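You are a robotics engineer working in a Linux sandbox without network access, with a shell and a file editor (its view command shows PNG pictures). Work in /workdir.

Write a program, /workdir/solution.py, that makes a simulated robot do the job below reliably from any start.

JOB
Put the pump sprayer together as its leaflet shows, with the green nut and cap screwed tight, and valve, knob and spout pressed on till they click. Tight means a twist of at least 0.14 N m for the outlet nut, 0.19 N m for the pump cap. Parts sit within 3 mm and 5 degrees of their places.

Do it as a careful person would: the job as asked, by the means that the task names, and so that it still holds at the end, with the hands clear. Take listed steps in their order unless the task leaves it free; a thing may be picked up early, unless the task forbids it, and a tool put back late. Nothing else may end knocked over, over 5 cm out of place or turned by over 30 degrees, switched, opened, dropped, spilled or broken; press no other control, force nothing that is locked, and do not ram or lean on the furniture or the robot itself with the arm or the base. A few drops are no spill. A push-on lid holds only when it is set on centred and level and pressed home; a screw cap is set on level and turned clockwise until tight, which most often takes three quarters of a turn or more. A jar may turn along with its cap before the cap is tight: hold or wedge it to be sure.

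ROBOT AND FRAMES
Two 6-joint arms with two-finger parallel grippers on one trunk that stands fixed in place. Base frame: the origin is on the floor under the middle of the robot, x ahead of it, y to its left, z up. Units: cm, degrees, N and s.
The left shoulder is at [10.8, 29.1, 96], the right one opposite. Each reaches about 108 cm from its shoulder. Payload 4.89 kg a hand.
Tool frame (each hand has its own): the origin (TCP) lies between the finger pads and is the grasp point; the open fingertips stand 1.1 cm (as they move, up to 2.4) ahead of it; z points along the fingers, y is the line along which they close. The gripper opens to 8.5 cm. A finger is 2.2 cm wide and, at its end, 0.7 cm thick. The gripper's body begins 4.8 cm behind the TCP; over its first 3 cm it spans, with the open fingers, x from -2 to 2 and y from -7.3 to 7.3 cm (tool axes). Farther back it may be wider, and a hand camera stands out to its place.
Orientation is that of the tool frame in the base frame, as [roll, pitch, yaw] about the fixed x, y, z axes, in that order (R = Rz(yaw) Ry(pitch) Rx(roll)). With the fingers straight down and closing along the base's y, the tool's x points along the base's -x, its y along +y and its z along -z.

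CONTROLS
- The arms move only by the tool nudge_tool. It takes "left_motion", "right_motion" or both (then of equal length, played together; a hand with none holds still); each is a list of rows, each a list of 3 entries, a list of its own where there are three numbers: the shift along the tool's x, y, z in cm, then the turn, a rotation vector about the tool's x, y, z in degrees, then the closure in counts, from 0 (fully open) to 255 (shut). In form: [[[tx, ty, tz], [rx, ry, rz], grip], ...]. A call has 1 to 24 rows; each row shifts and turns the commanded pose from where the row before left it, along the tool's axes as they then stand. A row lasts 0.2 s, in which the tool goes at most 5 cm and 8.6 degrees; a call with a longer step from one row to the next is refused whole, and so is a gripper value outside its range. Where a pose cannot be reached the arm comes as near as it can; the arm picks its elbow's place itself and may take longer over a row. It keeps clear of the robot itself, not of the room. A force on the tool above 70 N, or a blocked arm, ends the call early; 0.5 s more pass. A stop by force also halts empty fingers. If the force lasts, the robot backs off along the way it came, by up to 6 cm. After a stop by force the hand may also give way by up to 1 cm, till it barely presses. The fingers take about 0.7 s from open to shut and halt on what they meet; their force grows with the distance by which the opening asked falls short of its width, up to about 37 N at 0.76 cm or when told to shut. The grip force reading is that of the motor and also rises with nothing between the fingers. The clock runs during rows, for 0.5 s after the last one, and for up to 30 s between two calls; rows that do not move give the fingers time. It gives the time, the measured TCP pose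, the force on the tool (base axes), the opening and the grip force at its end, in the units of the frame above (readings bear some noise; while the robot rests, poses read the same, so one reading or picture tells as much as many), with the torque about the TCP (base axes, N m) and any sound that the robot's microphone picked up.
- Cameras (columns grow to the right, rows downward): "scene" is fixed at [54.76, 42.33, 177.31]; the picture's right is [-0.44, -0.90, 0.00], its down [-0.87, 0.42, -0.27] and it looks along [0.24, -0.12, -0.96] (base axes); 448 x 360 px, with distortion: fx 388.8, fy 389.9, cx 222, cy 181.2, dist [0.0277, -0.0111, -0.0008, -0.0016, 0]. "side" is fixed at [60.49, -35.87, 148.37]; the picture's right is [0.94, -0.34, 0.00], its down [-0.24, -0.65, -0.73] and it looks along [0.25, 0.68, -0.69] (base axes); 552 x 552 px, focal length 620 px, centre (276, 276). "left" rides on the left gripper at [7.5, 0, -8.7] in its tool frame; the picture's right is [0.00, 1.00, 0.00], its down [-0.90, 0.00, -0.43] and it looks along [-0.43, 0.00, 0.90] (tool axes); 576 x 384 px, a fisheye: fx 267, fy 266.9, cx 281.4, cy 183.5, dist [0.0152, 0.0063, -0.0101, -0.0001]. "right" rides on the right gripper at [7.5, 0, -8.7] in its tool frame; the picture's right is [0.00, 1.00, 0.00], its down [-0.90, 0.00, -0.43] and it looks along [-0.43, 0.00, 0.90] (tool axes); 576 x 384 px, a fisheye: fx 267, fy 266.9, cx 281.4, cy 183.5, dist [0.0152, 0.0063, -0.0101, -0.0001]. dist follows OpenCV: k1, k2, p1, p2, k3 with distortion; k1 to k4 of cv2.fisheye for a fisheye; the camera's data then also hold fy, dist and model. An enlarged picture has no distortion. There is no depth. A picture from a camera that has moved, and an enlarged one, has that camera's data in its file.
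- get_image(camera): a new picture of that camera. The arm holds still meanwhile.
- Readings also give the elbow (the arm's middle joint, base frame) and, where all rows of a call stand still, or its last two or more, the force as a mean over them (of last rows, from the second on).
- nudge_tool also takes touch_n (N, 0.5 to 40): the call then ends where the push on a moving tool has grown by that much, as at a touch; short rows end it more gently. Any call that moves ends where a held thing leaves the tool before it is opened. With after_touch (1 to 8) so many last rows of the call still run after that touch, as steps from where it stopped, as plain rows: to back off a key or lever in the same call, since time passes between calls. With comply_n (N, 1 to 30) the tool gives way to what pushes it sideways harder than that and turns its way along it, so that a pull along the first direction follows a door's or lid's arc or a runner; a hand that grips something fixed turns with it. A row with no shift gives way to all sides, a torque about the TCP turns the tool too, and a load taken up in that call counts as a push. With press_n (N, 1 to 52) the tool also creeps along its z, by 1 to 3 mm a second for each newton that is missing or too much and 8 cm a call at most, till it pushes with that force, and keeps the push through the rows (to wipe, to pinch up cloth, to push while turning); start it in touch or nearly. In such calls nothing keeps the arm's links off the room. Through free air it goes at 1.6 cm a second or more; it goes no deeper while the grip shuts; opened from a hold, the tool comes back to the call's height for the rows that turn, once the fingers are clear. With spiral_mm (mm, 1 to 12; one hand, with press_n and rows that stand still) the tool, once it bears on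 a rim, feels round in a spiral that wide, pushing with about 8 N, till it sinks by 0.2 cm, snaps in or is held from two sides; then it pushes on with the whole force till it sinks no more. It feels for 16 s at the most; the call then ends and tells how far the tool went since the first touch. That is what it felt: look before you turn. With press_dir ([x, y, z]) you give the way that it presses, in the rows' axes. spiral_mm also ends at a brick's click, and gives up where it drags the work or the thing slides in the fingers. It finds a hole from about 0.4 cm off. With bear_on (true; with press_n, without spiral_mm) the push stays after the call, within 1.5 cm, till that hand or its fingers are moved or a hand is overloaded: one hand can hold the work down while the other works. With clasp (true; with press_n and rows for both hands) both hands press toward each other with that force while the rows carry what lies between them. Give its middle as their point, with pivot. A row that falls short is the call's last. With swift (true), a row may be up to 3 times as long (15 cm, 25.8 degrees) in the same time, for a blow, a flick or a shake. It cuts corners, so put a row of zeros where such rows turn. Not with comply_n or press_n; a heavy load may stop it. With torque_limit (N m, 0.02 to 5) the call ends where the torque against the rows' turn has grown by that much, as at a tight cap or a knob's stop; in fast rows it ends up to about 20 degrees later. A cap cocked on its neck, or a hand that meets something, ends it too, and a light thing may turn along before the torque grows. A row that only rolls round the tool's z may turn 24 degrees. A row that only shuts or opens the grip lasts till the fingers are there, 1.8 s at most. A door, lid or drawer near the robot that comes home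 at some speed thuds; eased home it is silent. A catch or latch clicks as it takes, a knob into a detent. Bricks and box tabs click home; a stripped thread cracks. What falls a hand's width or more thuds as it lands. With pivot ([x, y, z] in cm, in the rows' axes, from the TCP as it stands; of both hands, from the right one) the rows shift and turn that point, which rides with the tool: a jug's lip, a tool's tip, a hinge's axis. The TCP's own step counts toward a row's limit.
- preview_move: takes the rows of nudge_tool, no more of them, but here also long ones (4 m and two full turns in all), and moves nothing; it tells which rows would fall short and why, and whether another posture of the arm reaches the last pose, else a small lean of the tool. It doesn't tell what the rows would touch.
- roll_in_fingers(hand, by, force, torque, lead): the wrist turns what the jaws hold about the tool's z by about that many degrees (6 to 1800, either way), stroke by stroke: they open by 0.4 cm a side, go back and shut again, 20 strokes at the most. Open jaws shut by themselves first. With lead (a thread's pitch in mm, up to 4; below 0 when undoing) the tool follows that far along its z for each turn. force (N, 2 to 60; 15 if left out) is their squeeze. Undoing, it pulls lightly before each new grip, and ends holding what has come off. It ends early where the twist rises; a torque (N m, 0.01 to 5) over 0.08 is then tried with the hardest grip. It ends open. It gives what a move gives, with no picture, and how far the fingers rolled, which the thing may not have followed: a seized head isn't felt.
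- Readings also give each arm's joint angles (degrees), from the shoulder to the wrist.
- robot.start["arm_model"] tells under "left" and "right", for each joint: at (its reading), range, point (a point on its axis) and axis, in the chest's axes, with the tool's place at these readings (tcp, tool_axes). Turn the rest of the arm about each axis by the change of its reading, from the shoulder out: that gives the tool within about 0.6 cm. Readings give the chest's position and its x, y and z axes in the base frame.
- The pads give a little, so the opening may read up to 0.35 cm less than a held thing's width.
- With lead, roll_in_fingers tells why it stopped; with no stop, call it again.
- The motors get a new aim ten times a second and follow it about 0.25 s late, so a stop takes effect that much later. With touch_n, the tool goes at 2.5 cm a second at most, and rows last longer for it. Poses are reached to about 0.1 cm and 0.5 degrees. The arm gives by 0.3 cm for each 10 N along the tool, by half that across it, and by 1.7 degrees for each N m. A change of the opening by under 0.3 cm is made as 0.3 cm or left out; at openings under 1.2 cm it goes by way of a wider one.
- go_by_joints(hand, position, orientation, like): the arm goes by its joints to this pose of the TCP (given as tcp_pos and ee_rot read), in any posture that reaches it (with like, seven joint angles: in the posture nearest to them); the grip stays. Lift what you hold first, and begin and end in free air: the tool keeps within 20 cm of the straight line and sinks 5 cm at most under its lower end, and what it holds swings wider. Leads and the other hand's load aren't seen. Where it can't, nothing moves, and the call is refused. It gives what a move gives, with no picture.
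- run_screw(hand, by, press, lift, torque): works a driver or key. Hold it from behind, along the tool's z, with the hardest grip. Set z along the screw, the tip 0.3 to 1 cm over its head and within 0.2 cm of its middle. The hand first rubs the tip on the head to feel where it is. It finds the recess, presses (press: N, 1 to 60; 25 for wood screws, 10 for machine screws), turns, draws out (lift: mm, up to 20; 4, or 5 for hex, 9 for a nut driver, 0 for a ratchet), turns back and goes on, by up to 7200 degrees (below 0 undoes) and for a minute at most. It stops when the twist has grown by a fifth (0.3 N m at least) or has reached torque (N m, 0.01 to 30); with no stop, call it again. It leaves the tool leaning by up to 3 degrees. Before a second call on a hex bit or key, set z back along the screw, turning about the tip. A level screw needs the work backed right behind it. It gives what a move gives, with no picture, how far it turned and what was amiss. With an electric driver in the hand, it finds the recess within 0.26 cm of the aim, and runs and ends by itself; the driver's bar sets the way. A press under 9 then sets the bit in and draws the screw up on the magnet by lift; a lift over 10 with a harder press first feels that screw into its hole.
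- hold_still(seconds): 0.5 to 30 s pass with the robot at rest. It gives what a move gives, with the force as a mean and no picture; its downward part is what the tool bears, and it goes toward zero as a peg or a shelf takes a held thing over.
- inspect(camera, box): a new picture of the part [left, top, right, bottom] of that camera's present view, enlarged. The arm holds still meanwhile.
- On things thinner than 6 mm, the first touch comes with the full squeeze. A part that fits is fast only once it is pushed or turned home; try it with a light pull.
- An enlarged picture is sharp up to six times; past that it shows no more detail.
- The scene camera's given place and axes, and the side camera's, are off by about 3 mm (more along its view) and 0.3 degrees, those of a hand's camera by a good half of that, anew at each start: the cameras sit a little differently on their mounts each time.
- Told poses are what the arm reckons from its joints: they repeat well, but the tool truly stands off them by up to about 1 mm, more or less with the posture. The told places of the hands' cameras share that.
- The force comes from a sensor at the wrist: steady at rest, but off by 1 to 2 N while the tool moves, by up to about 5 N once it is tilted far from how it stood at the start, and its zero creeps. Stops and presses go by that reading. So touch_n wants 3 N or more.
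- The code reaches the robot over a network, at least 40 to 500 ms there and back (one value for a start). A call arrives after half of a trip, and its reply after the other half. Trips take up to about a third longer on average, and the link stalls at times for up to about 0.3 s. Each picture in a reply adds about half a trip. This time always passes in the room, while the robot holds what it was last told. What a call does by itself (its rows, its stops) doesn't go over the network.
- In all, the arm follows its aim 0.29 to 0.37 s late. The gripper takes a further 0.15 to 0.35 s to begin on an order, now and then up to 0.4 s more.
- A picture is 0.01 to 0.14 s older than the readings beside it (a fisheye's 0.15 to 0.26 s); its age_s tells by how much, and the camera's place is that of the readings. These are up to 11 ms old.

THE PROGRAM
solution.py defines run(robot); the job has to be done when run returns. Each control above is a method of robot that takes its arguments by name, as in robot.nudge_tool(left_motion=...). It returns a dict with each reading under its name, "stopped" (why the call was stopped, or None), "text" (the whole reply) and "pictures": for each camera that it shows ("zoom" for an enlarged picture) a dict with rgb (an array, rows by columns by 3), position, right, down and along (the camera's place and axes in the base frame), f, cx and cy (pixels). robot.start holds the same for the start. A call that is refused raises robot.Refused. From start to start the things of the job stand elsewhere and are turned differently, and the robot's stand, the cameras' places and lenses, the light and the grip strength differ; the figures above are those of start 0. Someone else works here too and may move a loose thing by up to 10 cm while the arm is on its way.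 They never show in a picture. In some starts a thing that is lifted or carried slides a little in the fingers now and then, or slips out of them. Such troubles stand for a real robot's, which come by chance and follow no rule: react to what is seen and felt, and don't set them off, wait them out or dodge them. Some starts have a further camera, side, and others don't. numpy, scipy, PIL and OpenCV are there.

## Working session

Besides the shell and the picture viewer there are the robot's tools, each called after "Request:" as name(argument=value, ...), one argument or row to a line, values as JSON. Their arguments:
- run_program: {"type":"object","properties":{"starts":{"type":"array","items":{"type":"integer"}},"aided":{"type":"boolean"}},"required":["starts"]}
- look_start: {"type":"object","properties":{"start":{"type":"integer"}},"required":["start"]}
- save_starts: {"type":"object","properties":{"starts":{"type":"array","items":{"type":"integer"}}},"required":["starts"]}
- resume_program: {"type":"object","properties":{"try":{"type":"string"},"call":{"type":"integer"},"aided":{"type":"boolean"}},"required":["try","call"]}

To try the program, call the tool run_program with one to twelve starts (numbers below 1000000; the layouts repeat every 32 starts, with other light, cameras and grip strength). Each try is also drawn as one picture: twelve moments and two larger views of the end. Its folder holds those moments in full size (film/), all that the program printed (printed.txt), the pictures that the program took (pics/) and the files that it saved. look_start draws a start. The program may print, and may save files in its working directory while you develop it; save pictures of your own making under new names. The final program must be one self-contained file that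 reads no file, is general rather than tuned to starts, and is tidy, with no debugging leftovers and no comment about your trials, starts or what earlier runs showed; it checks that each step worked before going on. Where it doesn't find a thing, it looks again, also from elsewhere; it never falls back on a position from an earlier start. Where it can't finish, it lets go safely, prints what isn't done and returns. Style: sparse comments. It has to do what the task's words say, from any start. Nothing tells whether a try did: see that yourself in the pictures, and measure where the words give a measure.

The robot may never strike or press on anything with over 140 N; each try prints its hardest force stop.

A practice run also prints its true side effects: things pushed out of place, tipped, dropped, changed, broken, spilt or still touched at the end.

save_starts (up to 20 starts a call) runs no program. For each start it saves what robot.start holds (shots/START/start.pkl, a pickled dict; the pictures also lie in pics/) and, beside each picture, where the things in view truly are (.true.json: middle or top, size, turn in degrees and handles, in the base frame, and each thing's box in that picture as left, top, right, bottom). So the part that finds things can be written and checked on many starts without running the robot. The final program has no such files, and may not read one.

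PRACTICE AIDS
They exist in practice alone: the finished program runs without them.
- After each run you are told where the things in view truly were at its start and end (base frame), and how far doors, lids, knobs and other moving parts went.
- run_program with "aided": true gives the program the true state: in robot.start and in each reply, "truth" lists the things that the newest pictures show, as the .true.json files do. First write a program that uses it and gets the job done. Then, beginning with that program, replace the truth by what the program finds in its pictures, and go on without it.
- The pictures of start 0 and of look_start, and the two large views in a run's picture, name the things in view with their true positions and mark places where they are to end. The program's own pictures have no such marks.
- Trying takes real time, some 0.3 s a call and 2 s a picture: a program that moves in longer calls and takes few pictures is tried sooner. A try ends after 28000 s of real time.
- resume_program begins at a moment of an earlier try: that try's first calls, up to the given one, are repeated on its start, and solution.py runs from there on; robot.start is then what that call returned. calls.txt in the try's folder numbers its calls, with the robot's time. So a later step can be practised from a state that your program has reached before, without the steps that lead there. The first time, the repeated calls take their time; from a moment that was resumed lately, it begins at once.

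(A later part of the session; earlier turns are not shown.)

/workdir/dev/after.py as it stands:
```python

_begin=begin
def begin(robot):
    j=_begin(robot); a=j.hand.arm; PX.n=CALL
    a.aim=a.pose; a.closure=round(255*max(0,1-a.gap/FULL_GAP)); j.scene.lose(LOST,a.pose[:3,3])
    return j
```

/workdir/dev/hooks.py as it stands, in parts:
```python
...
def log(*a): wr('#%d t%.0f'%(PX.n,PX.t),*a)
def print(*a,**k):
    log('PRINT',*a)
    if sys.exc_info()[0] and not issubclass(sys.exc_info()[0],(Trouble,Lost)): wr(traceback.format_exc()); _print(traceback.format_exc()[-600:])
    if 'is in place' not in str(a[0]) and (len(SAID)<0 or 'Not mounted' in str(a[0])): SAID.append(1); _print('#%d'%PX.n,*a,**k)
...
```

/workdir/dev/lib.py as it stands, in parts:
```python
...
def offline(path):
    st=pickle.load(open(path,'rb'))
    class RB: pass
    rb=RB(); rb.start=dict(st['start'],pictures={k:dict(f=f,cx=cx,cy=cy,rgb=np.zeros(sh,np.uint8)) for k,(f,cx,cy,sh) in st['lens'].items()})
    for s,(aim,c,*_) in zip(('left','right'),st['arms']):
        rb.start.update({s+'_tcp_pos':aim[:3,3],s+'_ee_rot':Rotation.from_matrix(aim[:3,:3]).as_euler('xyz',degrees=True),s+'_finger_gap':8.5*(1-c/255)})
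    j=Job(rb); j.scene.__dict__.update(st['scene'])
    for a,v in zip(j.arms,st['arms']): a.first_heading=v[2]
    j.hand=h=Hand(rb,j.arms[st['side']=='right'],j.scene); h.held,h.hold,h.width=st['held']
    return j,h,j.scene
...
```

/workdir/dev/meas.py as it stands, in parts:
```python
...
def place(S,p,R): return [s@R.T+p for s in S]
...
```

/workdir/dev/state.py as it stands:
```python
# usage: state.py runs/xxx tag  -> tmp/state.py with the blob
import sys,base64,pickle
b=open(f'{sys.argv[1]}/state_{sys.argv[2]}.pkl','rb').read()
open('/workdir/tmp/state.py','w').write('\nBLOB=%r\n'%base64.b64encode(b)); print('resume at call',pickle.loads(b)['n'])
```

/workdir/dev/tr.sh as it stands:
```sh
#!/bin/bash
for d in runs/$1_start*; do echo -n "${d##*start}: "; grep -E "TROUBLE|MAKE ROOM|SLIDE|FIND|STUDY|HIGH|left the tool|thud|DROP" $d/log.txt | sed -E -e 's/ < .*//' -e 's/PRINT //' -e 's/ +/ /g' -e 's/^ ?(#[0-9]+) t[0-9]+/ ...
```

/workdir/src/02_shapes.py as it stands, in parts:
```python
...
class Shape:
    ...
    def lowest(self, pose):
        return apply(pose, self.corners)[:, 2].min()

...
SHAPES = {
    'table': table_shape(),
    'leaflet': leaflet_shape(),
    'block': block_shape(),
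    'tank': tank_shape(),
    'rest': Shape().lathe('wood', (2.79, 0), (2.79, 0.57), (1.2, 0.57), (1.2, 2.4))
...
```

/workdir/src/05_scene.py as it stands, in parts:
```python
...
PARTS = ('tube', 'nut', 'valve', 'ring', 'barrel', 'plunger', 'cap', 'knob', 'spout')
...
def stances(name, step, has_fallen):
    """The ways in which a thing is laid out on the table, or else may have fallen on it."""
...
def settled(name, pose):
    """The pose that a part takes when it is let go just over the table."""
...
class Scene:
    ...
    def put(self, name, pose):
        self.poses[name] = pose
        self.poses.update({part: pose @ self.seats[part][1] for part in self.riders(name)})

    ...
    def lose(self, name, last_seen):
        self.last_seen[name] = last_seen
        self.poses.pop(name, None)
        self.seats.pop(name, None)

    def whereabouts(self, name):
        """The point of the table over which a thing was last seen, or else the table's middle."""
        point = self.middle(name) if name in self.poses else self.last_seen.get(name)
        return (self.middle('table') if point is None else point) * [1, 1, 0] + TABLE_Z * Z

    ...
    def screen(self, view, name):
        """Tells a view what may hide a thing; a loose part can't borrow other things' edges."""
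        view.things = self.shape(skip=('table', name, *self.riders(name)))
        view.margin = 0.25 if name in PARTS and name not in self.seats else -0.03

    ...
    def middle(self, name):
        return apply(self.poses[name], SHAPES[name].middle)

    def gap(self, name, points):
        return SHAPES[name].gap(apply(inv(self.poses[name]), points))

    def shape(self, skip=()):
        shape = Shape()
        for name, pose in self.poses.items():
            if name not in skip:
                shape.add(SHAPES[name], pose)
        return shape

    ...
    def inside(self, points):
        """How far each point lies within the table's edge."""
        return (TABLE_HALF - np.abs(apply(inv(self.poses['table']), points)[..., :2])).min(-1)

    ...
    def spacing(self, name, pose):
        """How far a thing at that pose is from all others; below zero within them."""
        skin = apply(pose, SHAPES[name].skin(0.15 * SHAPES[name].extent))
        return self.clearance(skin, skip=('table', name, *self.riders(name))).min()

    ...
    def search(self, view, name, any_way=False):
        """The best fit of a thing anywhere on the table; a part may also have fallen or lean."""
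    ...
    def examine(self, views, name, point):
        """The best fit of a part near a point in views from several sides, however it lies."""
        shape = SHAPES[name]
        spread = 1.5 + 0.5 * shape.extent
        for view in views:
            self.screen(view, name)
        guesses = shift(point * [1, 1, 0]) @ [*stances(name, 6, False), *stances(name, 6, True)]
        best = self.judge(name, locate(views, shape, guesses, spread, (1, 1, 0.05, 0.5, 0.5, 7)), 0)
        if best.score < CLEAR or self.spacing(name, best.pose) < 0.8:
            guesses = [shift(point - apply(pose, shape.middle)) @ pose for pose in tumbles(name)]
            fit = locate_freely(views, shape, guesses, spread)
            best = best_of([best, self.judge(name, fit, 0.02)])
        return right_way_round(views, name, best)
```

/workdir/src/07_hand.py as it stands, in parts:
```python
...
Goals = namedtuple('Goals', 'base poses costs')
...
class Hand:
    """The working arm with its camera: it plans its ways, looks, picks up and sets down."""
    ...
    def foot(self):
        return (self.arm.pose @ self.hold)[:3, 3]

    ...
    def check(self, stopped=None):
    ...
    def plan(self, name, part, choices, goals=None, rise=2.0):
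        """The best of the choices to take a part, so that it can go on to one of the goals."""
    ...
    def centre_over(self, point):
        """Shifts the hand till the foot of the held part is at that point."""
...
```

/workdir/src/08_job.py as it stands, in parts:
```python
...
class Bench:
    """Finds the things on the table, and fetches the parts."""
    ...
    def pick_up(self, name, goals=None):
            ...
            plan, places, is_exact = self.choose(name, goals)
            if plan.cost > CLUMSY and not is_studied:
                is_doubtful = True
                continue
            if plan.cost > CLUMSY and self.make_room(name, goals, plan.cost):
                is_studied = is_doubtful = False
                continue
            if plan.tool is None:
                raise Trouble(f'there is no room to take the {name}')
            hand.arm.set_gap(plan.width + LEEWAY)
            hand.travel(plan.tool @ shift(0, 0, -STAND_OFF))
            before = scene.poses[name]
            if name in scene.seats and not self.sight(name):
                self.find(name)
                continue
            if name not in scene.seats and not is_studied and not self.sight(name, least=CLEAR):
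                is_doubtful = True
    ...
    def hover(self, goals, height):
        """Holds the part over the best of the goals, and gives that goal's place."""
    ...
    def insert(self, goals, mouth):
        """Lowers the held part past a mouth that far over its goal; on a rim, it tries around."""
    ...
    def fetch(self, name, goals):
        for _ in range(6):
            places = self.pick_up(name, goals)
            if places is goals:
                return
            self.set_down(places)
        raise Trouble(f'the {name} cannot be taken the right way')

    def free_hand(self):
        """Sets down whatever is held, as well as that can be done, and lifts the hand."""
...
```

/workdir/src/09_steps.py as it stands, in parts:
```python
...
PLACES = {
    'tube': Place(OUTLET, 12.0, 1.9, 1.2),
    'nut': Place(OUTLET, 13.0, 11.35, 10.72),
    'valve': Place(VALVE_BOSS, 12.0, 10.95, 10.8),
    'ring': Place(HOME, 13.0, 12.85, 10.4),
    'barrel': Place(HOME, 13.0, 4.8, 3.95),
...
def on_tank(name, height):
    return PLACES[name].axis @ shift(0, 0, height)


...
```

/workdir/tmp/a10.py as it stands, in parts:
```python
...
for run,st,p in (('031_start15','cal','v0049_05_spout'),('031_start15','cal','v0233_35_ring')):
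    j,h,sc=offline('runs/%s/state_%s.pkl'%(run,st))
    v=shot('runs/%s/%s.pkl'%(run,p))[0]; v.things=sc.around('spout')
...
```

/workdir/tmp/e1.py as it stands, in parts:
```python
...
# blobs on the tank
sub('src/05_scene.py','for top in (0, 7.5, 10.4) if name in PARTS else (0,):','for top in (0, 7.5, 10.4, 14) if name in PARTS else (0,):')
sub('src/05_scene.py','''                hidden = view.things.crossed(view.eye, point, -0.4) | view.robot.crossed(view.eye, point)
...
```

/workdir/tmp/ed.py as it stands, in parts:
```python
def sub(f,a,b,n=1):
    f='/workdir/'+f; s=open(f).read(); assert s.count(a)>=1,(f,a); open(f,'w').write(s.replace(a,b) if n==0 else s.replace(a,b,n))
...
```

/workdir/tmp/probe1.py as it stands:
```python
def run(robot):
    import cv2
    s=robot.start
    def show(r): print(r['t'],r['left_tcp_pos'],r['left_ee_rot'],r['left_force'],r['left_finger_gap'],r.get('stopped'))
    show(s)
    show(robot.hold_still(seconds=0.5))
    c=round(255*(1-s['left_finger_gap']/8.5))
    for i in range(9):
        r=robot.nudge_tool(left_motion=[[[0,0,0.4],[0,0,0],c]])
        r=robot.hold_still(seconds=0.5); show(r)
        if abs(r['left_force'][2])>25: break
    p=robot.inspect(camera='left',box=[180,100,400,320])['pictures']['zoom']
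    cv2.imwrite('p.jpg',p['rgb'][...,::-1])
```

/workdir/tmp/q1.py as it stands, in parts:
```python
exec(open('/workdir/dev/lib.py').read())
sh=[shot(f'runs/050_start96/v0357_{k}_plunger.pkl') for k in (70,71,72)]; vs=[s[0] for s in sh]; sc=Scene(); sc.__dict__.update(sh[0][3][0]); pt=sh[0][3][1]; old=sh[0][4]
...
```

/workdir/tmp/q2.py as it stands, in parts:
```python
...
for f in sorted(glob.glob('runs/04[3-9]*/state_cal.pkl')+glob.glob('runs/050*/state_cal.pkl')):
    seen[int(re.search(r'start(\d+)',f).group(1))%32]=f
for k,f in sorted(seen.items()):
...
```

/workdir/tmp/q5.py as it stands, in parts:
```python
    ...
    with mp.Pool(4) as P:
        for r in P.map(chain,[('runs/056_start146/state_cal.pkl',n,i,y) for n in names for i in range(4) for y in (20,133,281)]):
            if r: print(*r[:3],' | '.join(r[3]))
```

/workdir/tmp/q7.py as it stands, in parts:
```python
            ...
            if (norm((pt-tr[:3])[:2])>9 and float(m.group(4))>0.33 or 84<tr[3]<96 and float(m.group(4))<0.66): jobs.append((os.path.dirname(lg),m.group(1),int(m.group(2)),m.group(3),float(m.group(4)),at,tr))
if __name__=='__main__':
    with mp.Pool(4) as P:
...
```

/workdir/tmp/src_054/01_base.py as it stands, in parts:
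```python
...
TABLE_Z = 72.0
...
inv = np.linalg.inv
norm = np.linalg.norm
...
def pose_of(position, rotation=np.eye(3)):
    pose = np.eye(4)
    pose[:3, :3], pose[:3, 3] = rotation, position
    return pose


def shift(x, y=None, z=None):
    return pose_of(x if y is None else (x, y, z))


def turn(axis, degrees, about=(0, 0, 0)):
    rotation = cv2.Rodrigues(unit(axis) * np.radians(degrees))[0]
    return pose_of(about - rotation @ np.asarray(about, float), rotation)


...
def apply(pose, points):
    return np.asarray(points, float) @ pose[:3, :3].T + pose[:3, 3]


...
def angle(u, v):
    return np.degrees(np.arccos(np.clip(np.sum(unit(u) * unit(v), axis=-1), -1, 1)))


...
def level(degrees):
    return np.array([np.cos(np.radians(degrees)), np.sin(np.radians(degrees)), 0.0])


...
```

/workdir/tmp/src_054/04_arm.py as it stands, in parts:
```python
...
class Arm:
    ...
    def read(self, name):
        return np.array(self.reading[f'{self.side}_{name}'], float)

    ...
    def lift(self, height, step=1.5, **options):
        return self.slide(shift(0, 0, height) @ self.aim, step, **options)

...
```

```bash
cd /workdir && python3 - <<'EOF'
import sys; sys.path.insert(0,'tmp')
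from ed import *
sub('src/05_scene.py','''        spread = 1.5 + 0.5 * shape.extent
        for view in views:
            self.screen(view, name)
        guesses = shift(point * [1, 1, 0]) @ [*stances(name, 6, False), *stances(name, 6, True)]
''','''        spread, step = 1.5 + 0.5 * shape.extent, 3 if shape.extent > 5 else 6
        for view in views:
            self.screen(view, name)
        guesses = shift(point * [1, 1, 0]) @ (stances(name, step, False) + stances(name, step, True))
''')
EOF
python3 dev/lint.py 100 v; cat src/06_eyes.py | sed -n 1,70p; grep -h "DROP " runs/0[45]*/log.txt | wc -l; cat > tmp/q8.py <<'EOF'
import glob,re,numpy as np
rows=[]
for lg in sorted(glob.glob('runs/04*/log.txt')+glob.glob('runs/05*/log.txt')):
    L=open(lg).read()
    for m in re.finditer(r'DROP (\w+) \[(.*?)\]',L):
        m2=re.search(r'take %s .*truth@\d+ \[(.*?)\] tilt (\d+)'%m.group(1),L[m.end():])
        if m2:
            a=np.array(m.group(2).split(),float); b=np.array(m2.group(1).split(','),float)
            rows.append((m.group(1),a[2]-72,np.hypot(*(a-b)[:2]),b[2]-72,int(m2.group(2))))
for n in sorted({r[0] for r in rows}): print(n,' '.join('h%.0f:d%.0f/%d'%(r[1],r[2],r[4]) for r in sorted(r for r in rows if r[0]==n)))
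EOF
python3 tmp/q8.py
```

```text
1 long lines of 2304
05:283:        guesses = shift(point * [1, 1, 0]) @ (stances(name, step, False) + stances(name, step, True))


# ---------------------------------------------------------------- cameras

class Overhead:
    """The scene camera, enlarged tile by tile."""

    def __init__(self, robot, arms):
        self.robot, self.arms, self.white = robot, arms, 1.0
        self.size = np.array(robot.start['pictures']['scene']['rgb'].shape[1::-1])

    def picture(self):
        tile, tiles = np.round(self.size / 2.8), []
        for cell in sorted(itertools.product((0, 0.5, 1), repeat=2), key=lambda c: -c.count(0.5)):
            corner = np.round((self.size - tile) * cell)
            box = np.r_[corner, corner + tile].astype(int).tolist()
            tiles.append(self.robot.inspect(camera='scene', box=box)['pictures']['zoom'])
        return stitch(tiles)

    def view(self, picture=None):
        view = View(picture or self.picture(), self.white)
        for arm in self.arms:
            view.robot.add(arm.shape())
        return view


class HandCamera:
    def __init__(self, robot, arm):
        self.robot, self.arm = robot, arm
        self.white, self.mount = 1.0, np.zeros(6)
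        lens = robot.start['pictures'][arm.side]
        self.focal, self.centre = lens['f'], np.array([lens['cx'], lens['cy']])
        self.size = np.array(lens['rgb'].shape[1::-1])

    def view(self, points, border=12):
        """A view of these points, as large as it can be."""
        self.arm.settle()
        local = apply(inv(self.arm.pose @ CAMERA), points)
        off_axis = np.radians(angle(local, Z))[:, None]
        pixels = np.clip(self.centre + self.focal * off_axis * unit(local[:, :2]), 0, self.size)
        half = np.clip(np.ptp(pixels, axis=0).max() / 2 + border, 50, self.size[1] / 2)
        middle = np.clip((pixels.min(0) + pixels.max(0)) / 2, half, self.size - half)
        box = np.r_[middle - half, middle + half].astype(int).tolist()
        picture = self.robot.inspect(camera=self.arm.side, box=box)['pictures']['zoom']
        view = View(picture, self.white, self.mount)
        view.robot = self.arm.hand_shape()
        return view

    def calibrate(self, sightings, tank):
        """Solves for the camera's mount and the tank's pose from fits in several views."""
        marks = np.vstack([circle(5.6, 10.4, 6), circle(1.6, 13, 4), circle(6.2, 5, 3),
                           *(apply(boss, circle(0.5, 12, 3)) for boss in (OUTLET, VALVE_BOSS))])
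        seen = [view.project(apply(pose, marks)) for view, pose in sightings]
        spread = np.r_[[0.3] * 3, [0.3] * 3, 9, 9, 90, [0.03] * 3 * len(sightings)]

        def placed(unknown):
            return shift(*unknown[6:8], 0) @ tank @ turn(Z, unknown[8])

        def misses(unknown):
            parts = [unknown / spread]
            for (view, _), pixels, slip in zip(sightings, seen, unknown[9:].reshape(-1, 3)):
                view.pose = shift(slip) @ view.told @ twist(unknown[:6])
                parts.append((view.project(apply(placed(unknown), marks)) - pixels).ravel())
            return np.concatenate(parts)

        unknown = least_squares(misses, np.zeros(len(spread)), x_scale=spread, loss='soft_l1').x
        self.mount = unknown[:6]
        return placed(unknown), np.sqrt(np.mean(misses(unknown)[len(spread):] ** 2))
87
barrel h2:d4/87 h6:d5/87 h7:d7/87 h16:d18/87 h17:d7/87 h32:d7/87
cap h3:d0/0 h6:d3/90 h9:d3/90 h13:d11/180 h23:d10/180
knob h2:d1/0 h12:d7/68 h18:d14/44 h21:d3/0 h22:d14/66 h22:d17/180
nut h2:d6/90 h3:d4/90 h3:d5/90 h7:d11/180 h17:d0/0 h33:d32/90
plunger h12:d0/0 h13:d1/0 h14:d1/21 h14:d1/22 h14:d7/93 h16:d8/93 h16:d10/93 h21:d16/93
ring h2:d0/0 h5:d1/8 h5:d1/8 h5:d2/0 h6:d2/0 h9:d5/0 h16:d1/33 h19:d11/0 h21:d8/0 h24:d20/0
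spout h8:d1/90 h8:d4/90 h8:d4/90 h8:d11/90 h18:d5/90 h21:d23/90
tube h9:d0/0 h10:d4/88 h10:d13/88 h11:d7/88 h11:d9/88 h12:d5/88 h12:d6/88 h13:d15/88 h14:d10/88
valve h3:d3/104 h4:d1/90 h4:d1/90 h4:d2/104 h4:d2/90 h5:d0/0 h5:d1/90 h16:d15/90 h16:d16/90
```

```bash
cd /workdir && python3 - <<'EOF'
import sys; sys.path.insert(0,'tmp')
from ed import *
sub('src/05_scene.py','''        guesses = shift(point * [1, 1, 0]) @ (stances(name, step, False) + stances(name, step, True))
''','''        poses = stances(name, step, False) + stances(name, step, True)
        guesses = shift(point * [1, 1, 0]) @ poses
''')
EOF
nproc; cat > dev/mc.py <<'EOF'
exec(open('/workdir/dev/lib.py').read())
import re, random, multiprocessing as mp
class Fake:
    class Refused(Exception): pass
    def __init__(s,rb): s.r=dict(rb.start,t=0,stopped=None,left_force=[0,0,0],right_force=[0,0,0]); s.width=2.3; s.n=0
    def hold_still(s,**k): return dict(s.r)
    def nudge_tool(s,**k):
        side='left' if 'left_motion' in k else 'right'; s.n+=1
        p=pose_of(s.r[side+'_tcp_pos'],Rotation.from_euler('xyz',s.r[side+'_ee_rot'],degrees=True).as_matrix())
        for t,r,g in k[side+'_motion']: p=p@pose_of(t,Rotation.from_rotvec(r,degrees=True).as_matrix())
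        s.r.update({side+'_tcp_pos':p[:3,3],side+'_ee_rot':Rotation.from_matrix(p[:3,:3]).as_euler('xyz',degrees=True),side+'_finger_gap':s.width if g==255 else 8.5*(1-g/255)})
        return dict(s.r)
_take=Hand.take; EV=[]
def take(s,name,plan,rise,exact):
    s.arm.robot.width=plan.width; EV.append('%s%s%.1f'%(name[:2],'' if exact else '*',plan.width)); _take(s,name,plan,rise,exact); s.arm.robot.width=plan.width
Hand.take=take
def lower(s,depth):
    s.arm.lift(-min(depth,SHAPES[s.held].lowest(s.arm.pose@s.hold)-TABLE_Z),4); s.check(); return s.foot[2]
Hand.lower=lower; Hand.view_of=lambda s,*a: None; Hand.see_hold=lambda s,*a: s.check() or True
Bench.sight=lambda s,*a,**k: True; Bench.study=lambda s,n: None
Bench.insert=lambda s,g,m: s.hand.centre_over(s.hover(g,m+1.5))
_lay=Bench.lay_aside
def lay(s):
    name=s.hand.held; lose=s.scene.lose; s.scene.lose=lambda n,p: None; EV.append('aside')
    try: _lay(s)
    finally: del s.scene.lose
    s.scene.put(name,settled(name,s.scene.poses[name]))
Bench.lay_aside=lay
_sl=Bench.slide_tank
def sl(s,*a):
    s.robot.width=2.3; r=_sl(s,*a)
    if r: EV.append('slide')
    return r
Bench.slide_tank=sl
STATES={}
for f in sorted(glob.glob('/workdir/runs/04[3-9]*/state_knob.pkl')+glob.glob('/workdir/runs/05*/state_knob.pkl')):
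    d=os.path.dirname(f)
    if os.path.exists(d+'/state_cal.pkl'): STATES[int(re.search(r'start(\d+)',f).group(1))%32]=d
def setup(seed):
    r=random.Random(seed); lay=r.choice(sorted(STATES)); name=r.choice(PARTS+('nut','valve','spout','spout'))
    j,h,sc=offline('%s/state_%s.pkl'%(STATES[lay],(('cal',)+PARTS)[PARTS.index(name)]))
    j.robot=fk=Fake(j.robot)
    for a in j.arms: a.robot=fk; a.reading=dict(fk.r)
    home=sc.whereabouts(name); tank=sc.poses['tank'][:3,3]; sc.lose(name,home); j.wanted=name
    sts={round(angle(s[:3,2],Z))+(name=='spout')*(s[2,1]>0):s for s in stances(name,360,False)+stances(name,360,True) if not(name=='plunger' and s[2,2]>.9)}
    mode=r.random()
    for _ in range(999):
        if mode<0.6: c=home+(tank-home)*r.random()*(mode>0.3)+np.array([r.gauss(0,4.5),r.gauss(0,4.5),0])
        else: c=tank+r.uniform(7,24)*level(r.uniform(0,360))
        pose=shift(c[0],c[1],0)@turn(Z,r.uniform(0,360))@r.choice(list(sts.values()))
        if sc.spacing(name,pose)>0.05 and sc.inside(apply(pose,SHAPES[name].corners)).min()>0: break
    sc.put(name,pose)
    return lay,name,j
def one(seed):
    del EV[:]; lay,name,j=setup(seed); sc=j.scene; t=time.process_time(); place=PLACES[name]; pose=sc.poses[name]
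    skin=apply(pose,SHAPES[name].skin(0.5)); loc=apply(inv(sc.poses['table']),sc.middle(name))
    near_=' '.join('%s:%.1f'%(k,sc.gap(k,skin).min()) for k in sc.poses if k not in(name,'table') and k not in sc.seats and sc.gap(k,skin).min()<3.5)
    info='%d L%d %s tilt %d at %.0f,%.0f rho %.0f %s'%(seed,lay,name,angle(pose[:3,2],Z),loc[0],loc[1],norm((sc.middle(name)-j.hand.arm.base)[:2]),near_)
    goals=Goals('tank', on_tank(name, place.loose)[None], np.zeros(1)); err=None
    for attempt in range(3):
        try:
            j.fetch(name,goals); j.insert(goals,place.mouth-place.loose); err=None; break
        except Trouble as e:
            err=str(e); EV.append('T:'+err[-22:])
            if 'no room to take' in err: break
            j.free_hand()
        except Exception as e:
            import traceback; err=traceback.format_exc()[-400:]; break
    return seed,err,info,list(EV),time.process_time()-t
if __name__=='__main__':
    seeds=eval(sys.argv[1]); n=0; bad=0
    with mp.Pool(2) as P:
        for seed,err,info,ev,t in P.imap(one,seeds):
            n+=1; bad+=bool(err)
            if err or len(sys.argv)>2 or any(e.startswith('T:') for e in ev) or len(ev)>5: print('FAIL' if err else 'ok  ',info,'|',' '.join(ev)[:110],'' if not err or len(err)<60 else err,flush=True)
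    print(n,'bad',bad)
EOF
export OMP_NUM_THREADS=1 OPENBLAS_NUM_THREADS=1; time python3 dev/mc.py "range(12)" v
```

```text
2
ok   0 L21 spout tilt 90 at -9,16 rho 66 block:2.0 | sp2.1 sp2.1 sp2.1 
ok   1 L12 nut tilt 180 at -4,22 rho 81 block:1.3 | nu*2.9 aside nu2.9 nu2.9 nu2.5 
ok   2 L3 nut tilt 180 at -10,-17 rho 82 spout:3.4 | nu2.9 nu2.9 nu2.5 
ok   3 L16 nut tilt 90 at -21,-16 rho 72 cap:2.3 | nu2.9 nu2.5 
ok   4 L16 barrel tilt 86 at -25,20 rho 60 block:1.6 | ba3.0 ba4.1 
ok   5 L28 barrel tilt 180 at 10,-0 rho 96 leaflet:0.7 | ba*4.1 ba4.1 
ok   6 L27 nut tilt 0 at -17,-13 rho 72 rest:3.3 | nu2.5 
ok   7 L19 valve tilt 103 at -25,-0 rho 52  | va2.5 va2.5 va2.5 
ok   8 L16 plunger tilt 92 at -24,12 rho 61 tank:1.7 knob:3.3 | pl1.2 
ok   9 L23 nut tilt 90 at -2,-7 rho 86  | nu2.9 nu2.5 
ok   10 L27 tube tilt 87 at -6,17 rho 79 tank:0.4 block:1.2 | tu*1.3 tu1.7 
ok   11 L23 spout tilt 90 at -28,14 rho 56  | sp2.1 sp2.1 
12 bad 0
real	0m58.129s
user	1m52.683s
sys	0m1.235s
```

```bash
cd /workdir && export OMP_NUM_THREADS=1 OPENBLAS_NUM_THREADS=1; timeout 570 python3 dev/mc.py "range(12,150)" 2>&1 | tee tmp/mc1.txt | cut -c1-200
```

```text
FAIL 17 L25 cap tilt 180 at -18,31 rho 64  | T:o room to take the cap 
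FAIL 20 L30 spout tilt 90 at -15,30 rho 71 block:2.7 | T:room to take the spout 
FAIL 27 L29 knob tilt 90 at -14,26 rho 62 block:0.5 | T: room to take the knob 
FAIL 39 L15 barrel tilt 180 at -7,10 rho 73 tank:1.2 |  ~~~~~~~~~~~~~~~^^^^^^
  File "/workdir/src/08_job.py", line 99, in look_around
    yield hand.camera.view(last + circle(14, 0))
          ~~~~~~~~~~~~~~~~^^^^^^^^^^^^^^^^^^^^^^
  File "/workdir/src/06_eyes.py", line 44, in view
    picture = self.robot.inspect(camera=self.arm.side, box=box)['pictures']['zoom']
              ^^^^^^^^^^^^^^^^^^
AttributeError: 'RB' object has no attribute 'inspect'

FAIL 41 L21 plunger tilt 92 at -19,30 rho 58 block:0.4 | T:om to take the plunger 
FAIL 54 L12 knob tilt 180 at -11,7 rho 74 tank:1.3 |  ~~~~~~~~~~~~~~~^^^^^^
  File "/workdir/src/08_job.py", line 99, in look_around
    yield hand.camera.view(last + circle(14, 0))
          ~~~~~~~~~~~~~~~~^^^^^^^^^^^^^^^^^^^^^^
  File "/workdir/src/06_eyes.py", line 44, in view
    picture = self.robot.inspect(camera=self.arm.side, box=box)['pictures']['zoom']
              ^^^^^^^^^^^^^^^^^^
AttributeError: 'RB' object has no attribute 'inspect'
```

```bash
cd /workdir; pkill -f dev/mc.py; for f in runs/0[345]*/log.txt; do grep -B4 "left the tool" $f | grep -E "took|carry|left the tool" | sed -E -e 's/ +/ /g' -e 's/ t[0-9]+//' -e 's/nudge_tool: //' -e 's/(took [a-z]+).*/\1/' -e 's/\((left|right) hand\)//' | cut -c1-60 | tr '\n' '|' | sed "s#^#${f:5:12} #"; grep -q "left the tool" $f && echo; done | cut -c1-220 | head -30
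```

```text
030_start4/l #215 took ring| #216 row 12 : the held thing left the tool thud |
035_start11/ #484 took spout| #485 row 5 : the held thing left the tool |
036_start34/  #33 row 6 : the held thing left the tool |#197 took valve| #198 row 4 : the held thing left the tool |#282 took ring| #283 row 5 : the held thing left the tool |
036_start36/ #287 took barrel| #288 row 5 : the held thing left the tool | #325 row 13 : the held thing left the tool |
040_start36/ #206 took valve| #207 row 15 : the held thing left the tool | #267 row 2 : the held thing left the tool |
040_start40/ #33 took tube| #40 row 22 : the held thing left the tool |
040_start42/ #265 took valve| #266 row 20 : the held thing left the tool |
046_start65/ #309 took ring|#309 carry ring 12 z 77 91 91 | #310 row 12 : the held thing left the tool thud |
049_start29/ #33 carry tube 8 z 94 100 100 | #40 row 12 : the held thing left the tool |#242 took ring|#242 carry ring 12 z 77 91 91 | #243 row 7 : the held thing left the tool |#573 took spout|#573 carry spout 20 z 78 8
049_start30/ #217 took ring|#217 carry ring 12 z 77 91 91 | #218 row 4 : the held thing left the tool |
050_start108 #32 carry tube 6 z 86 94 94 | #33 row 6 : the held thing left the tool |
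050_start112 #412 took plunger|#412 carry plunger 18 z 77 101 101 | #413 row 5 : the held thing left the tool |#629 took spout|#629 carry spout 21 z 78 83 79 | #630 row 9 : the held thing left the tool |
050_start115 #128 carry nut 7 z 91 91 79 | #129 row 7 : the held thing left the tool |
056_start131  #375 row 7 : the held thing left the tool |#376 TROUBLE the arm was stopped: stopped in row 7 : the hel|#376 PRINT plunger: the arm was stopped: stopped in row 7 : |
056_start137  #41 row 14 : the held thing left the tool |#589 took spout|#589 carry spout 19 z 78 83 79 | #590 row 5 : the held thing left the tool |
056_start141 #282 took ring|#282 carry ring 11 z 77 91 91 | #283 row 7 : the held thing left the tool |
```

```bash
cd /workdir && ls && wc -l src/*.py && cat build.sh after.sh && cat dev/one.py
```

```text
__pycache__
after.sh
build.sh
dev
mont.py
pics
runs
shots
solution.py
src
start0
tmp
   124 src/01_base.py
   209 src/02_shapes.py
   341 src/03_vision.py
   201 src/04_arm.py
   290 src/05_scene.py
    68 src/06_eyes.py
   367 src/07_hand.py
   456 src/08_job.py
   249 src/09_steps.py
  2305 total
#!/bin/bash
# usage: build.sh [dev files...]  -> solution.py
cd /workdir; cat src/*.py "$@" > solution.py; python3 -m py_compile solution.py && wc -l solution.py
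#!/bin/bash
# after.sh run tag lost call
python3 dev/state.py runs/$1 $2; echo "LOST='$3'; CALL=$4" >> tmp/state.py; ./build.sh dev/hooks.py tmp/state.py dev/e0.py dev/after.py $5

_m=Job.mount
def mount(s,name):
    _m(s,name)
    if name==LOST: raise SystemExit
Job.mount=mount
```

```bash
cd /workdir && cat src/01_base.py src/02_shapes.py
```

```text
"""Puts the pump sprayer together in the order of its leaflet.

Things are found by fitting their known shapes to pictures: roughly from the scene
camera, finely from the working hand's camera, which is first calibrated on the tank.
Lengths are in cm, angles in degrees, and poses are 4 x 4 matrices in the base frame.
"""
import functools
import itertools
from collections import namedtuple
from contextlib import suppress

import cv2
import numpy as np
from scipy.ndimage import gaussian_filter1d, map_coordinates
from scipy.optimize import least_squares
from scipy.spatial.transform import Rotation

TABLE_Z = 72.0
X, Y, Z = np.eye(3)
HOME = np.eye(4)
inv = np.linalg.inv
norm = np.linalg.norm


class Trouble(Exception):
    """A step went wrong, and may be tried again."""


class NoWay(Trouble):
    """The hand can't get to a place."""


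class Lost(Exception):
    """The job can't go on."""


# ---------------------------------------------------------------- geometry

def unit(v):
    v = np.asarray(v, float)
    return v / np.maximum(norm(v, axis=-1, keepdims=True), 1e-12)


def pose_of(position, rotation=np.eye(3)):
    pose = np.eye(4)
    pose[:3, :3], pose[:3, 3] = rotation, position
    return pose


def shift(x, y=None, z=None):
    return pose_of(x if y is None else (x, y, z))


def turn(axis, degrees, about=(0, 0, 0)):
    rotation = cv2.Rodrigues(unit(axis) * np.radians(degrees))[0]
    return pose_of(about - rotation @ np.asarray(about, float), rotation)


def twist(move):
    """The pose for a shift and a rotation vector in degrees."""
    return pose_of(move[:3], cv2.Rodrigues(np.radians(move[3:]))[0])


def frame(position, z, x):
    z = unit(z)
    x = unit(x - z * np.dot(x, z))
    return pose_of(position, np.column_stack([x, np.cross(z, x), z]))


def standing(x, y, yaw=0.0, z=TABLE_Z):
    return shift(x, y, z) @ turn(Z, yaw)


def apply(pose, points):
    return np.asarray(points, float) @ pose[:3, :3].T + pose[:3, 3]


def apply_each(poses, points):
    return points @ poses[:, :3, :3].transpose(0, 2, 1) + poses[:, None, :3, 3]


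def angle(u, v):
    return np.degrees(np.arccos(np.clip(np.sum(unit(u) * unit(v), axis=-1), -1, 1)))


def wrap(degrees):
    return (degrees + 180) % 360 - 180


def heading(v):
    return np.degrees(np.arctan2(v[1], v[0]))


def level(degrees):
    return np.array([np.cos(np.radians(degrees)), np.sin(np.radians(degrees)), 0.0])


def rotation_between(a, b):
    """The rotation vector from pose a to pose b, in a's axes."""
    return Rotation.from_matrix(a[:3, :3].T @ b[:3, :3]).as_rotvec(degrees=True)


def distance(a, b):
    return norm(a[:3, 3] - b[:3, 3])


def near(a, b, length, degrees):
    return distance(a, b) < length and norm(rotation_between(a, b)) < degrees


def straight(a, b, step=4.5):
    """Evenly spaced poses on the straight way from a to b, without a itself."""
    way, spin = b[:3, 3] - a[:3, 3], rotation_between(a, b)
    count = int(max(norm(way) / step, norm(spin) / 8.3)) + 1
    return [shift(way * s) @ a @ twist(np.r_[0, 0, 0, spin * s])
            for s in np.arange(1, count + 1) / count]


def through(poses, step=4.5):
    return [pose for a, b in zip(poses, poses[1:]) for pose in straight(a, b, step)]


def ramp(value, low, high):
    return np.clip((value - low) / (high - low), 0, 1)


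# ---------------------------------------------------------------- shapes

def circle(radius, z, count=48):
    a = np.arange(count) * 2 * np.pi / count
    return np.stack([radius * np.cos(a), radius * np.sin(a), np.full(count, z)], 1)


class Shape:
    """Convex hulls and rims that show in pictures; boxes and rods that are in the way.

    Each hull and rim has a cue: a colour, 'dark' or 'light' against its
    surroundings, or 'edge' for any contrast.
    """

    def __init__(self):
        self.hulls, self.rims, self.solids, self.members = [], [], [], []

    def lathe(self, cue, *profile, at=HOME):
        for (r0, z0), (r1, z1) in zip(profile, profile[1:]):
            if z1 > z0:
                self.hulls.append((cue, apply(at, np.vstack([circle(r0, z0), circle(r1, z1)]))))
                self.rod(max(r0, r1), z0, z1, at)
        return self

    def rod(self, radius, z0, z1, at=HOME):
        half = np.array([radius, radius, (z1 - z0) / 2])
        self.solids.append((True, at @ shift(0, 0, (z0 + z1) / 2), half))
        return self

    def box(self, cue, xs, ys, zs, at=HOME):
        corners = np.array(list(itertools.product(xs, ys, zs)), float)
        if cue:
            self.hulls.append((cue, apply(at, corners)))
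        self.solids.append((False, at @ shift(corners.mean(0)), np.ptp(corners, axis=0) / 2))
        return self

    def rim(self, cue, radius, z, at=HOME):
        self.rims.append((cue, apply(at, circle(radius, z)), at[:3, 2]))
        return self

    def add(self, other, at=HOME):
        self.members.append((other, at))
        self.hulls += [(cue, apply(at, points)) for cue, points in other.hulls]
        self.rims += [(cue, apply(at, points), at[:3, :3] @ up) for cue, points, up in other.rims]
        self.solids += [(is_rod, at @ pose, half) for is_rod, pose, half in other.solids]
        return self

    @property
    def corners(self):
        return np.vstack([points for _, points in self.hulls])

    @property
    def middle(self):
        corners = self.corners
        return (corners.min(0) + corners.max(0)) / 2

    @property
    def extent(self):
        return norm(self.corners - self.middle, axis=1).max()

    def lowest(self, pose):
        return apply(pose, self.corners)[:, 2].min()

    def coloured(self, cue):
        """The corners of the hulls with that cue, or else all corners."""
        return np.vstack([points for own, points in self.hulls if own == cue] or [self.corners])

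    def skin(self, spacing):
        """Points all over the solids."""
        points = []
        for is_rod, pose, half in self.solids:
            lines = [np.linspace(-h, h, int(np.ceil(2 * h / spacing)) + 1) for h in half]
            grid = np.array(list(itertools.product(*lines)))
            grid = grid[(np.abs(grid) > half - 1e-6).any(1)]
            if is_rod:
                grid[:, :2] = unit(grid[:, :2]) * np.abs(grid[:, :2]).max(1, keepdims=True)
            points.append(apply(pose, grid))
        return np.vstack(points)

    def gap(self, points):
        """The signed distance from each point to the nearest solid."""
        flat = np.reshape(points, (-1, 3))
        best = np.full(len(flat), 99.0)
        for is_rod, pose, half in self.solids:
            x, y, z = np.abs(pose[:3, :3].T @ (flat - pose[:3, 3]).T)
            if is_rod:
                out = np.array([np.sqrt(x * x + y * y) - half[0], z - half[2]])
            else:
                out = np.array([x, y, z]) - half[:, None]
            outside = np.sqrt((np.maximum(out, 0) ** 2).sum(0))
            best = np.minimum(best, outside + np.minimum(out.max(0), 0))
        return best.reshape(np.shape(points)[:-1])

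    def in_sight(self, eye, points, grow):
        """The solids that come near the bundle of sight lines to these points."""
        if len(self.solids) < 4 or not len(points):
            return self.solids
        offsets = np.array([pose[:3, 3] for _, pose, _ in self.solids]) - eye
        halves = np.array([half for *_, half in self.solids])
        sizes = norm(halves + grow, axis=1) / norm(offsets, axis=1)
        axis = points.mean(0) - eye
        apart = angle(offsets, axis) - angle(points - eye, axis).max()
        is_near = (sizes > 1) | (np.sin(np.radians(np.minimum(apart, 90))) < sizes)
        return itertools.compress(self.solids, is_near)

    def crossed(self, eye, points, grow=0.0, until=1.0):
        """Whether the sight line to each point meets a solid before that share of its length."""
        hit = np.zeros(len(points), bool)
        for is_rod, pose, half in self.in_sight(eye, points, grow):
            start = (eye - pose[:3, 3]) @ pose[:3, :3]
            way = (points - eye) @ pose[:3, :3] + 1e-9
            size = half + grow
            ends = np.sort([(-size - start) / way, (size - start) / way], axis=0)
            first, last = ends[0].max(1), ends[1].min(1)
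            if is_rod:
                a, b = (way[:, :2] ** 2).sum(1), way[:, :2] @ start[:2]
                root = b * b - a * (start[:2] @ start[:2] - size[0] ** 2)
                spread = np.sqrt(np.maximum(root, 0))
                first = np.maximum(first, (-b - spread) / a)
                last = np.minimum(last, (-b + spread) / a)
            hit |= (first < last) & (first < until) & (last > 0)
        return hit


def ring_shape():
    shape = Shape()
    section = (2.81, 0), (2.81, 0.8), (2.28, 0.8), (2.16, 0.65), (2.16, 0.15), (2.28, 0)
    loops = [circle(r, z, 24) for r, z in section]
    for i in range(24):
        shape.hulls.append(('orange', np.vstack([loop[[i - 1, i]] for loop in loops])))
    for i in range(12):
        shape.box(None, (2.15, 2.8), (-0.66, 0.66), (0, 0.8), turn(Z, 30 * i))
    return shape


def tank_shape():
    shape = Shape().lathe('light', (5.9, 0), (6.2, 0.3), (6.2, 9.3), (5.6, 10.4))
    shape.rim('edge', 5.6, 10.4)
    shape.lathe('light', (2.05, 10.4), (2.05, 13.0)).rim('light', 2.05, 13.0)
    shape.rim('dark', 1.6, 12.9)
    for boss in (OUTLET, VALVE_BOSS):
        shape.lathe('light', (0.9, 10.4), (0.9, 12.0), at=boss).rim('light', 0.9, 12.0, boss)
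        shape.rim('dark', 0.5, 11.9, boss)
    bends = np.array([(5.5, 0, 8.1), (9.4, 0, 8.1), (11.0, 0, 6.6), (11.0, 0, 3.7), (9.4, 0, 2.2),
                      (5.5, 0, 2.2)])
    for a, b in zip(bends, bends[1:]):
        shape.lathe('light', (1.15, -0.4), (1.15, norm(b - a) + 0.4), at=frame(a, b - a, Y))
    return shape


def block_shape():
    shape = Shape().box('wood', (-3.2, 3.2), (-9.75, 9.75), (0, 7.5))
    for hole, radius in ((TUBE_HOLE, 0.55), (PLUNGER_HOLE, 1.27), (BARREL_HOLE, 1.65)):
        shape.rim('dark', radius, 7.5, hole)
    return shape


def leaflet_shape():
    lean = turn(Y, 27.5)
    shape = Shape().box('light', (0, 0.2), (-21, 21), (0, 29.6), lean)
    return shape.box(None, (0, 5), (-21, 21), (3, 28), lean).box(None, (0, 19), (-21, 21), (0, 1))


def table_shape():
    """The wall stands along the table's left edge, and a cluttered bench on its right."""
    shape = Shape().box(None, (-33.5, 33.5), (-34, 34), (-4, 0))
    shape.hulls.append(('edge', np.array([[x, y, 0.0] for x in (-33.5, 33.5) for y in (-34, 34)])))
    shape.box(None, (-200, 200), (34.6, 60), (-72, 200))
    shape.box(None, (-25, 60), (-130, -35), (-72, 1)).box(None, (0, 60), (-130, -40), (0, 12))
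    return shape.box(None, (-27, 60), (-130, -48), (0, 28))


TABLE_HALF = (33.5, 34.0)
OUTLET, VALVE_BOSS = shift(-4.6, 0, 0), shift(0, -4.6, 0)
TUBE_HOLE, PLUNGER_HOLE, BARREL_HOLE = shift(0, -6.25, 0), shift(0, 0.2, 0), shift(0, 6.9, 0)
NOZZLE = shift(0, 0, 2.73) @ turn(Y, 76)

SHAPES = {
    'table': table_shape(),
    'leaflet': leaflet_shape(),
    'block': block_shape(),
    'tank': tank_shape(),
    'rest': Shape().lathe('wood', (2.79, 0), (2.79, 0.57), (1.2, 0.57), (1.2, 2.4))
                   .rim('edge', 1.2, 2.4).rim('dark', 0.51, 2.3),
    'tube': Shape().lathe('blue', (0.24, 0), (0.39, 0.25), (0.39, 1.6), (0.3, 1.8), (0.3, 10.0),
                          (0.43, 10.3), (0.43, 10.8), (0.85, 10.8), (0.85, 11.7), (0.75, 11.8)),
    'nut': Shape().lathe('green', (1.45, 0), (1.45, 2.35), (1.23, 2.35), (1.23, 3.96))
                  .rim('edge', 0.55, 3.96),
    'valve': Shape().lathe('red', (1.25, 0), (1.25, 1.8), (0.6, 1.8), (0.6, 2.57), (0.95, 2.57),
                           (0.95, 3.05), (0.81, 3.2)),
    'ring': ring_shape(),
    'barrel': Shape().lathe('edge', (1.2, 0), (1.52, 0.4), (1.52, 9.0), (2.04, 9.0), (2.04, 9.9))
                     .rim('edge', 2.04, 9.9).rim('dark', 1.2, 9.8),
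    'plunger': Shape().lathe('dark', (0.85, 0), (1.15, 0.35), (1.15, 1.6), (0.9, 1.85))
                      .lathe('edge', (0.6, 1.85), (0.6, 13.4), (0.44, 13.7))
                      .rim('edge', 0.44, 13.7),
    'cap': Shape().lathe('green', (2.59, 0), (2.59, 3.1))
                  .rim('edge', 2.59, 3.1).rim('edge', 0.65, 3.05)
                  .rim('edge', 2.59, 0, turn(X, 180)).rim('dark', 2.17, 0, turn(X, 180)),
    'knob': Shape().lathe('yellow', (1.38, 0), (1.38, 1.76), (2.09, 1.76), (2.09, 2.57),
                          (1.4, 3.0)),
    'spout': Shape().lathe('dark', (0.26, 0), (0.45, 0.36), (0.45, 1.4), (1.04, 1.4), (1.04, 3.56),
                           (0.93, 3.73))
                    .lathe('green', (0.58, 3.73), (0.58, 4.0))
                    .lathe('dark', (0.44, 0.6), (0.44, 2.4), at=NOZZLE)
                    .lathe('brass', (0.6, 2.4), (0.6, 3.27), (0.29, 3.77), at=NOZZLE),
}
```

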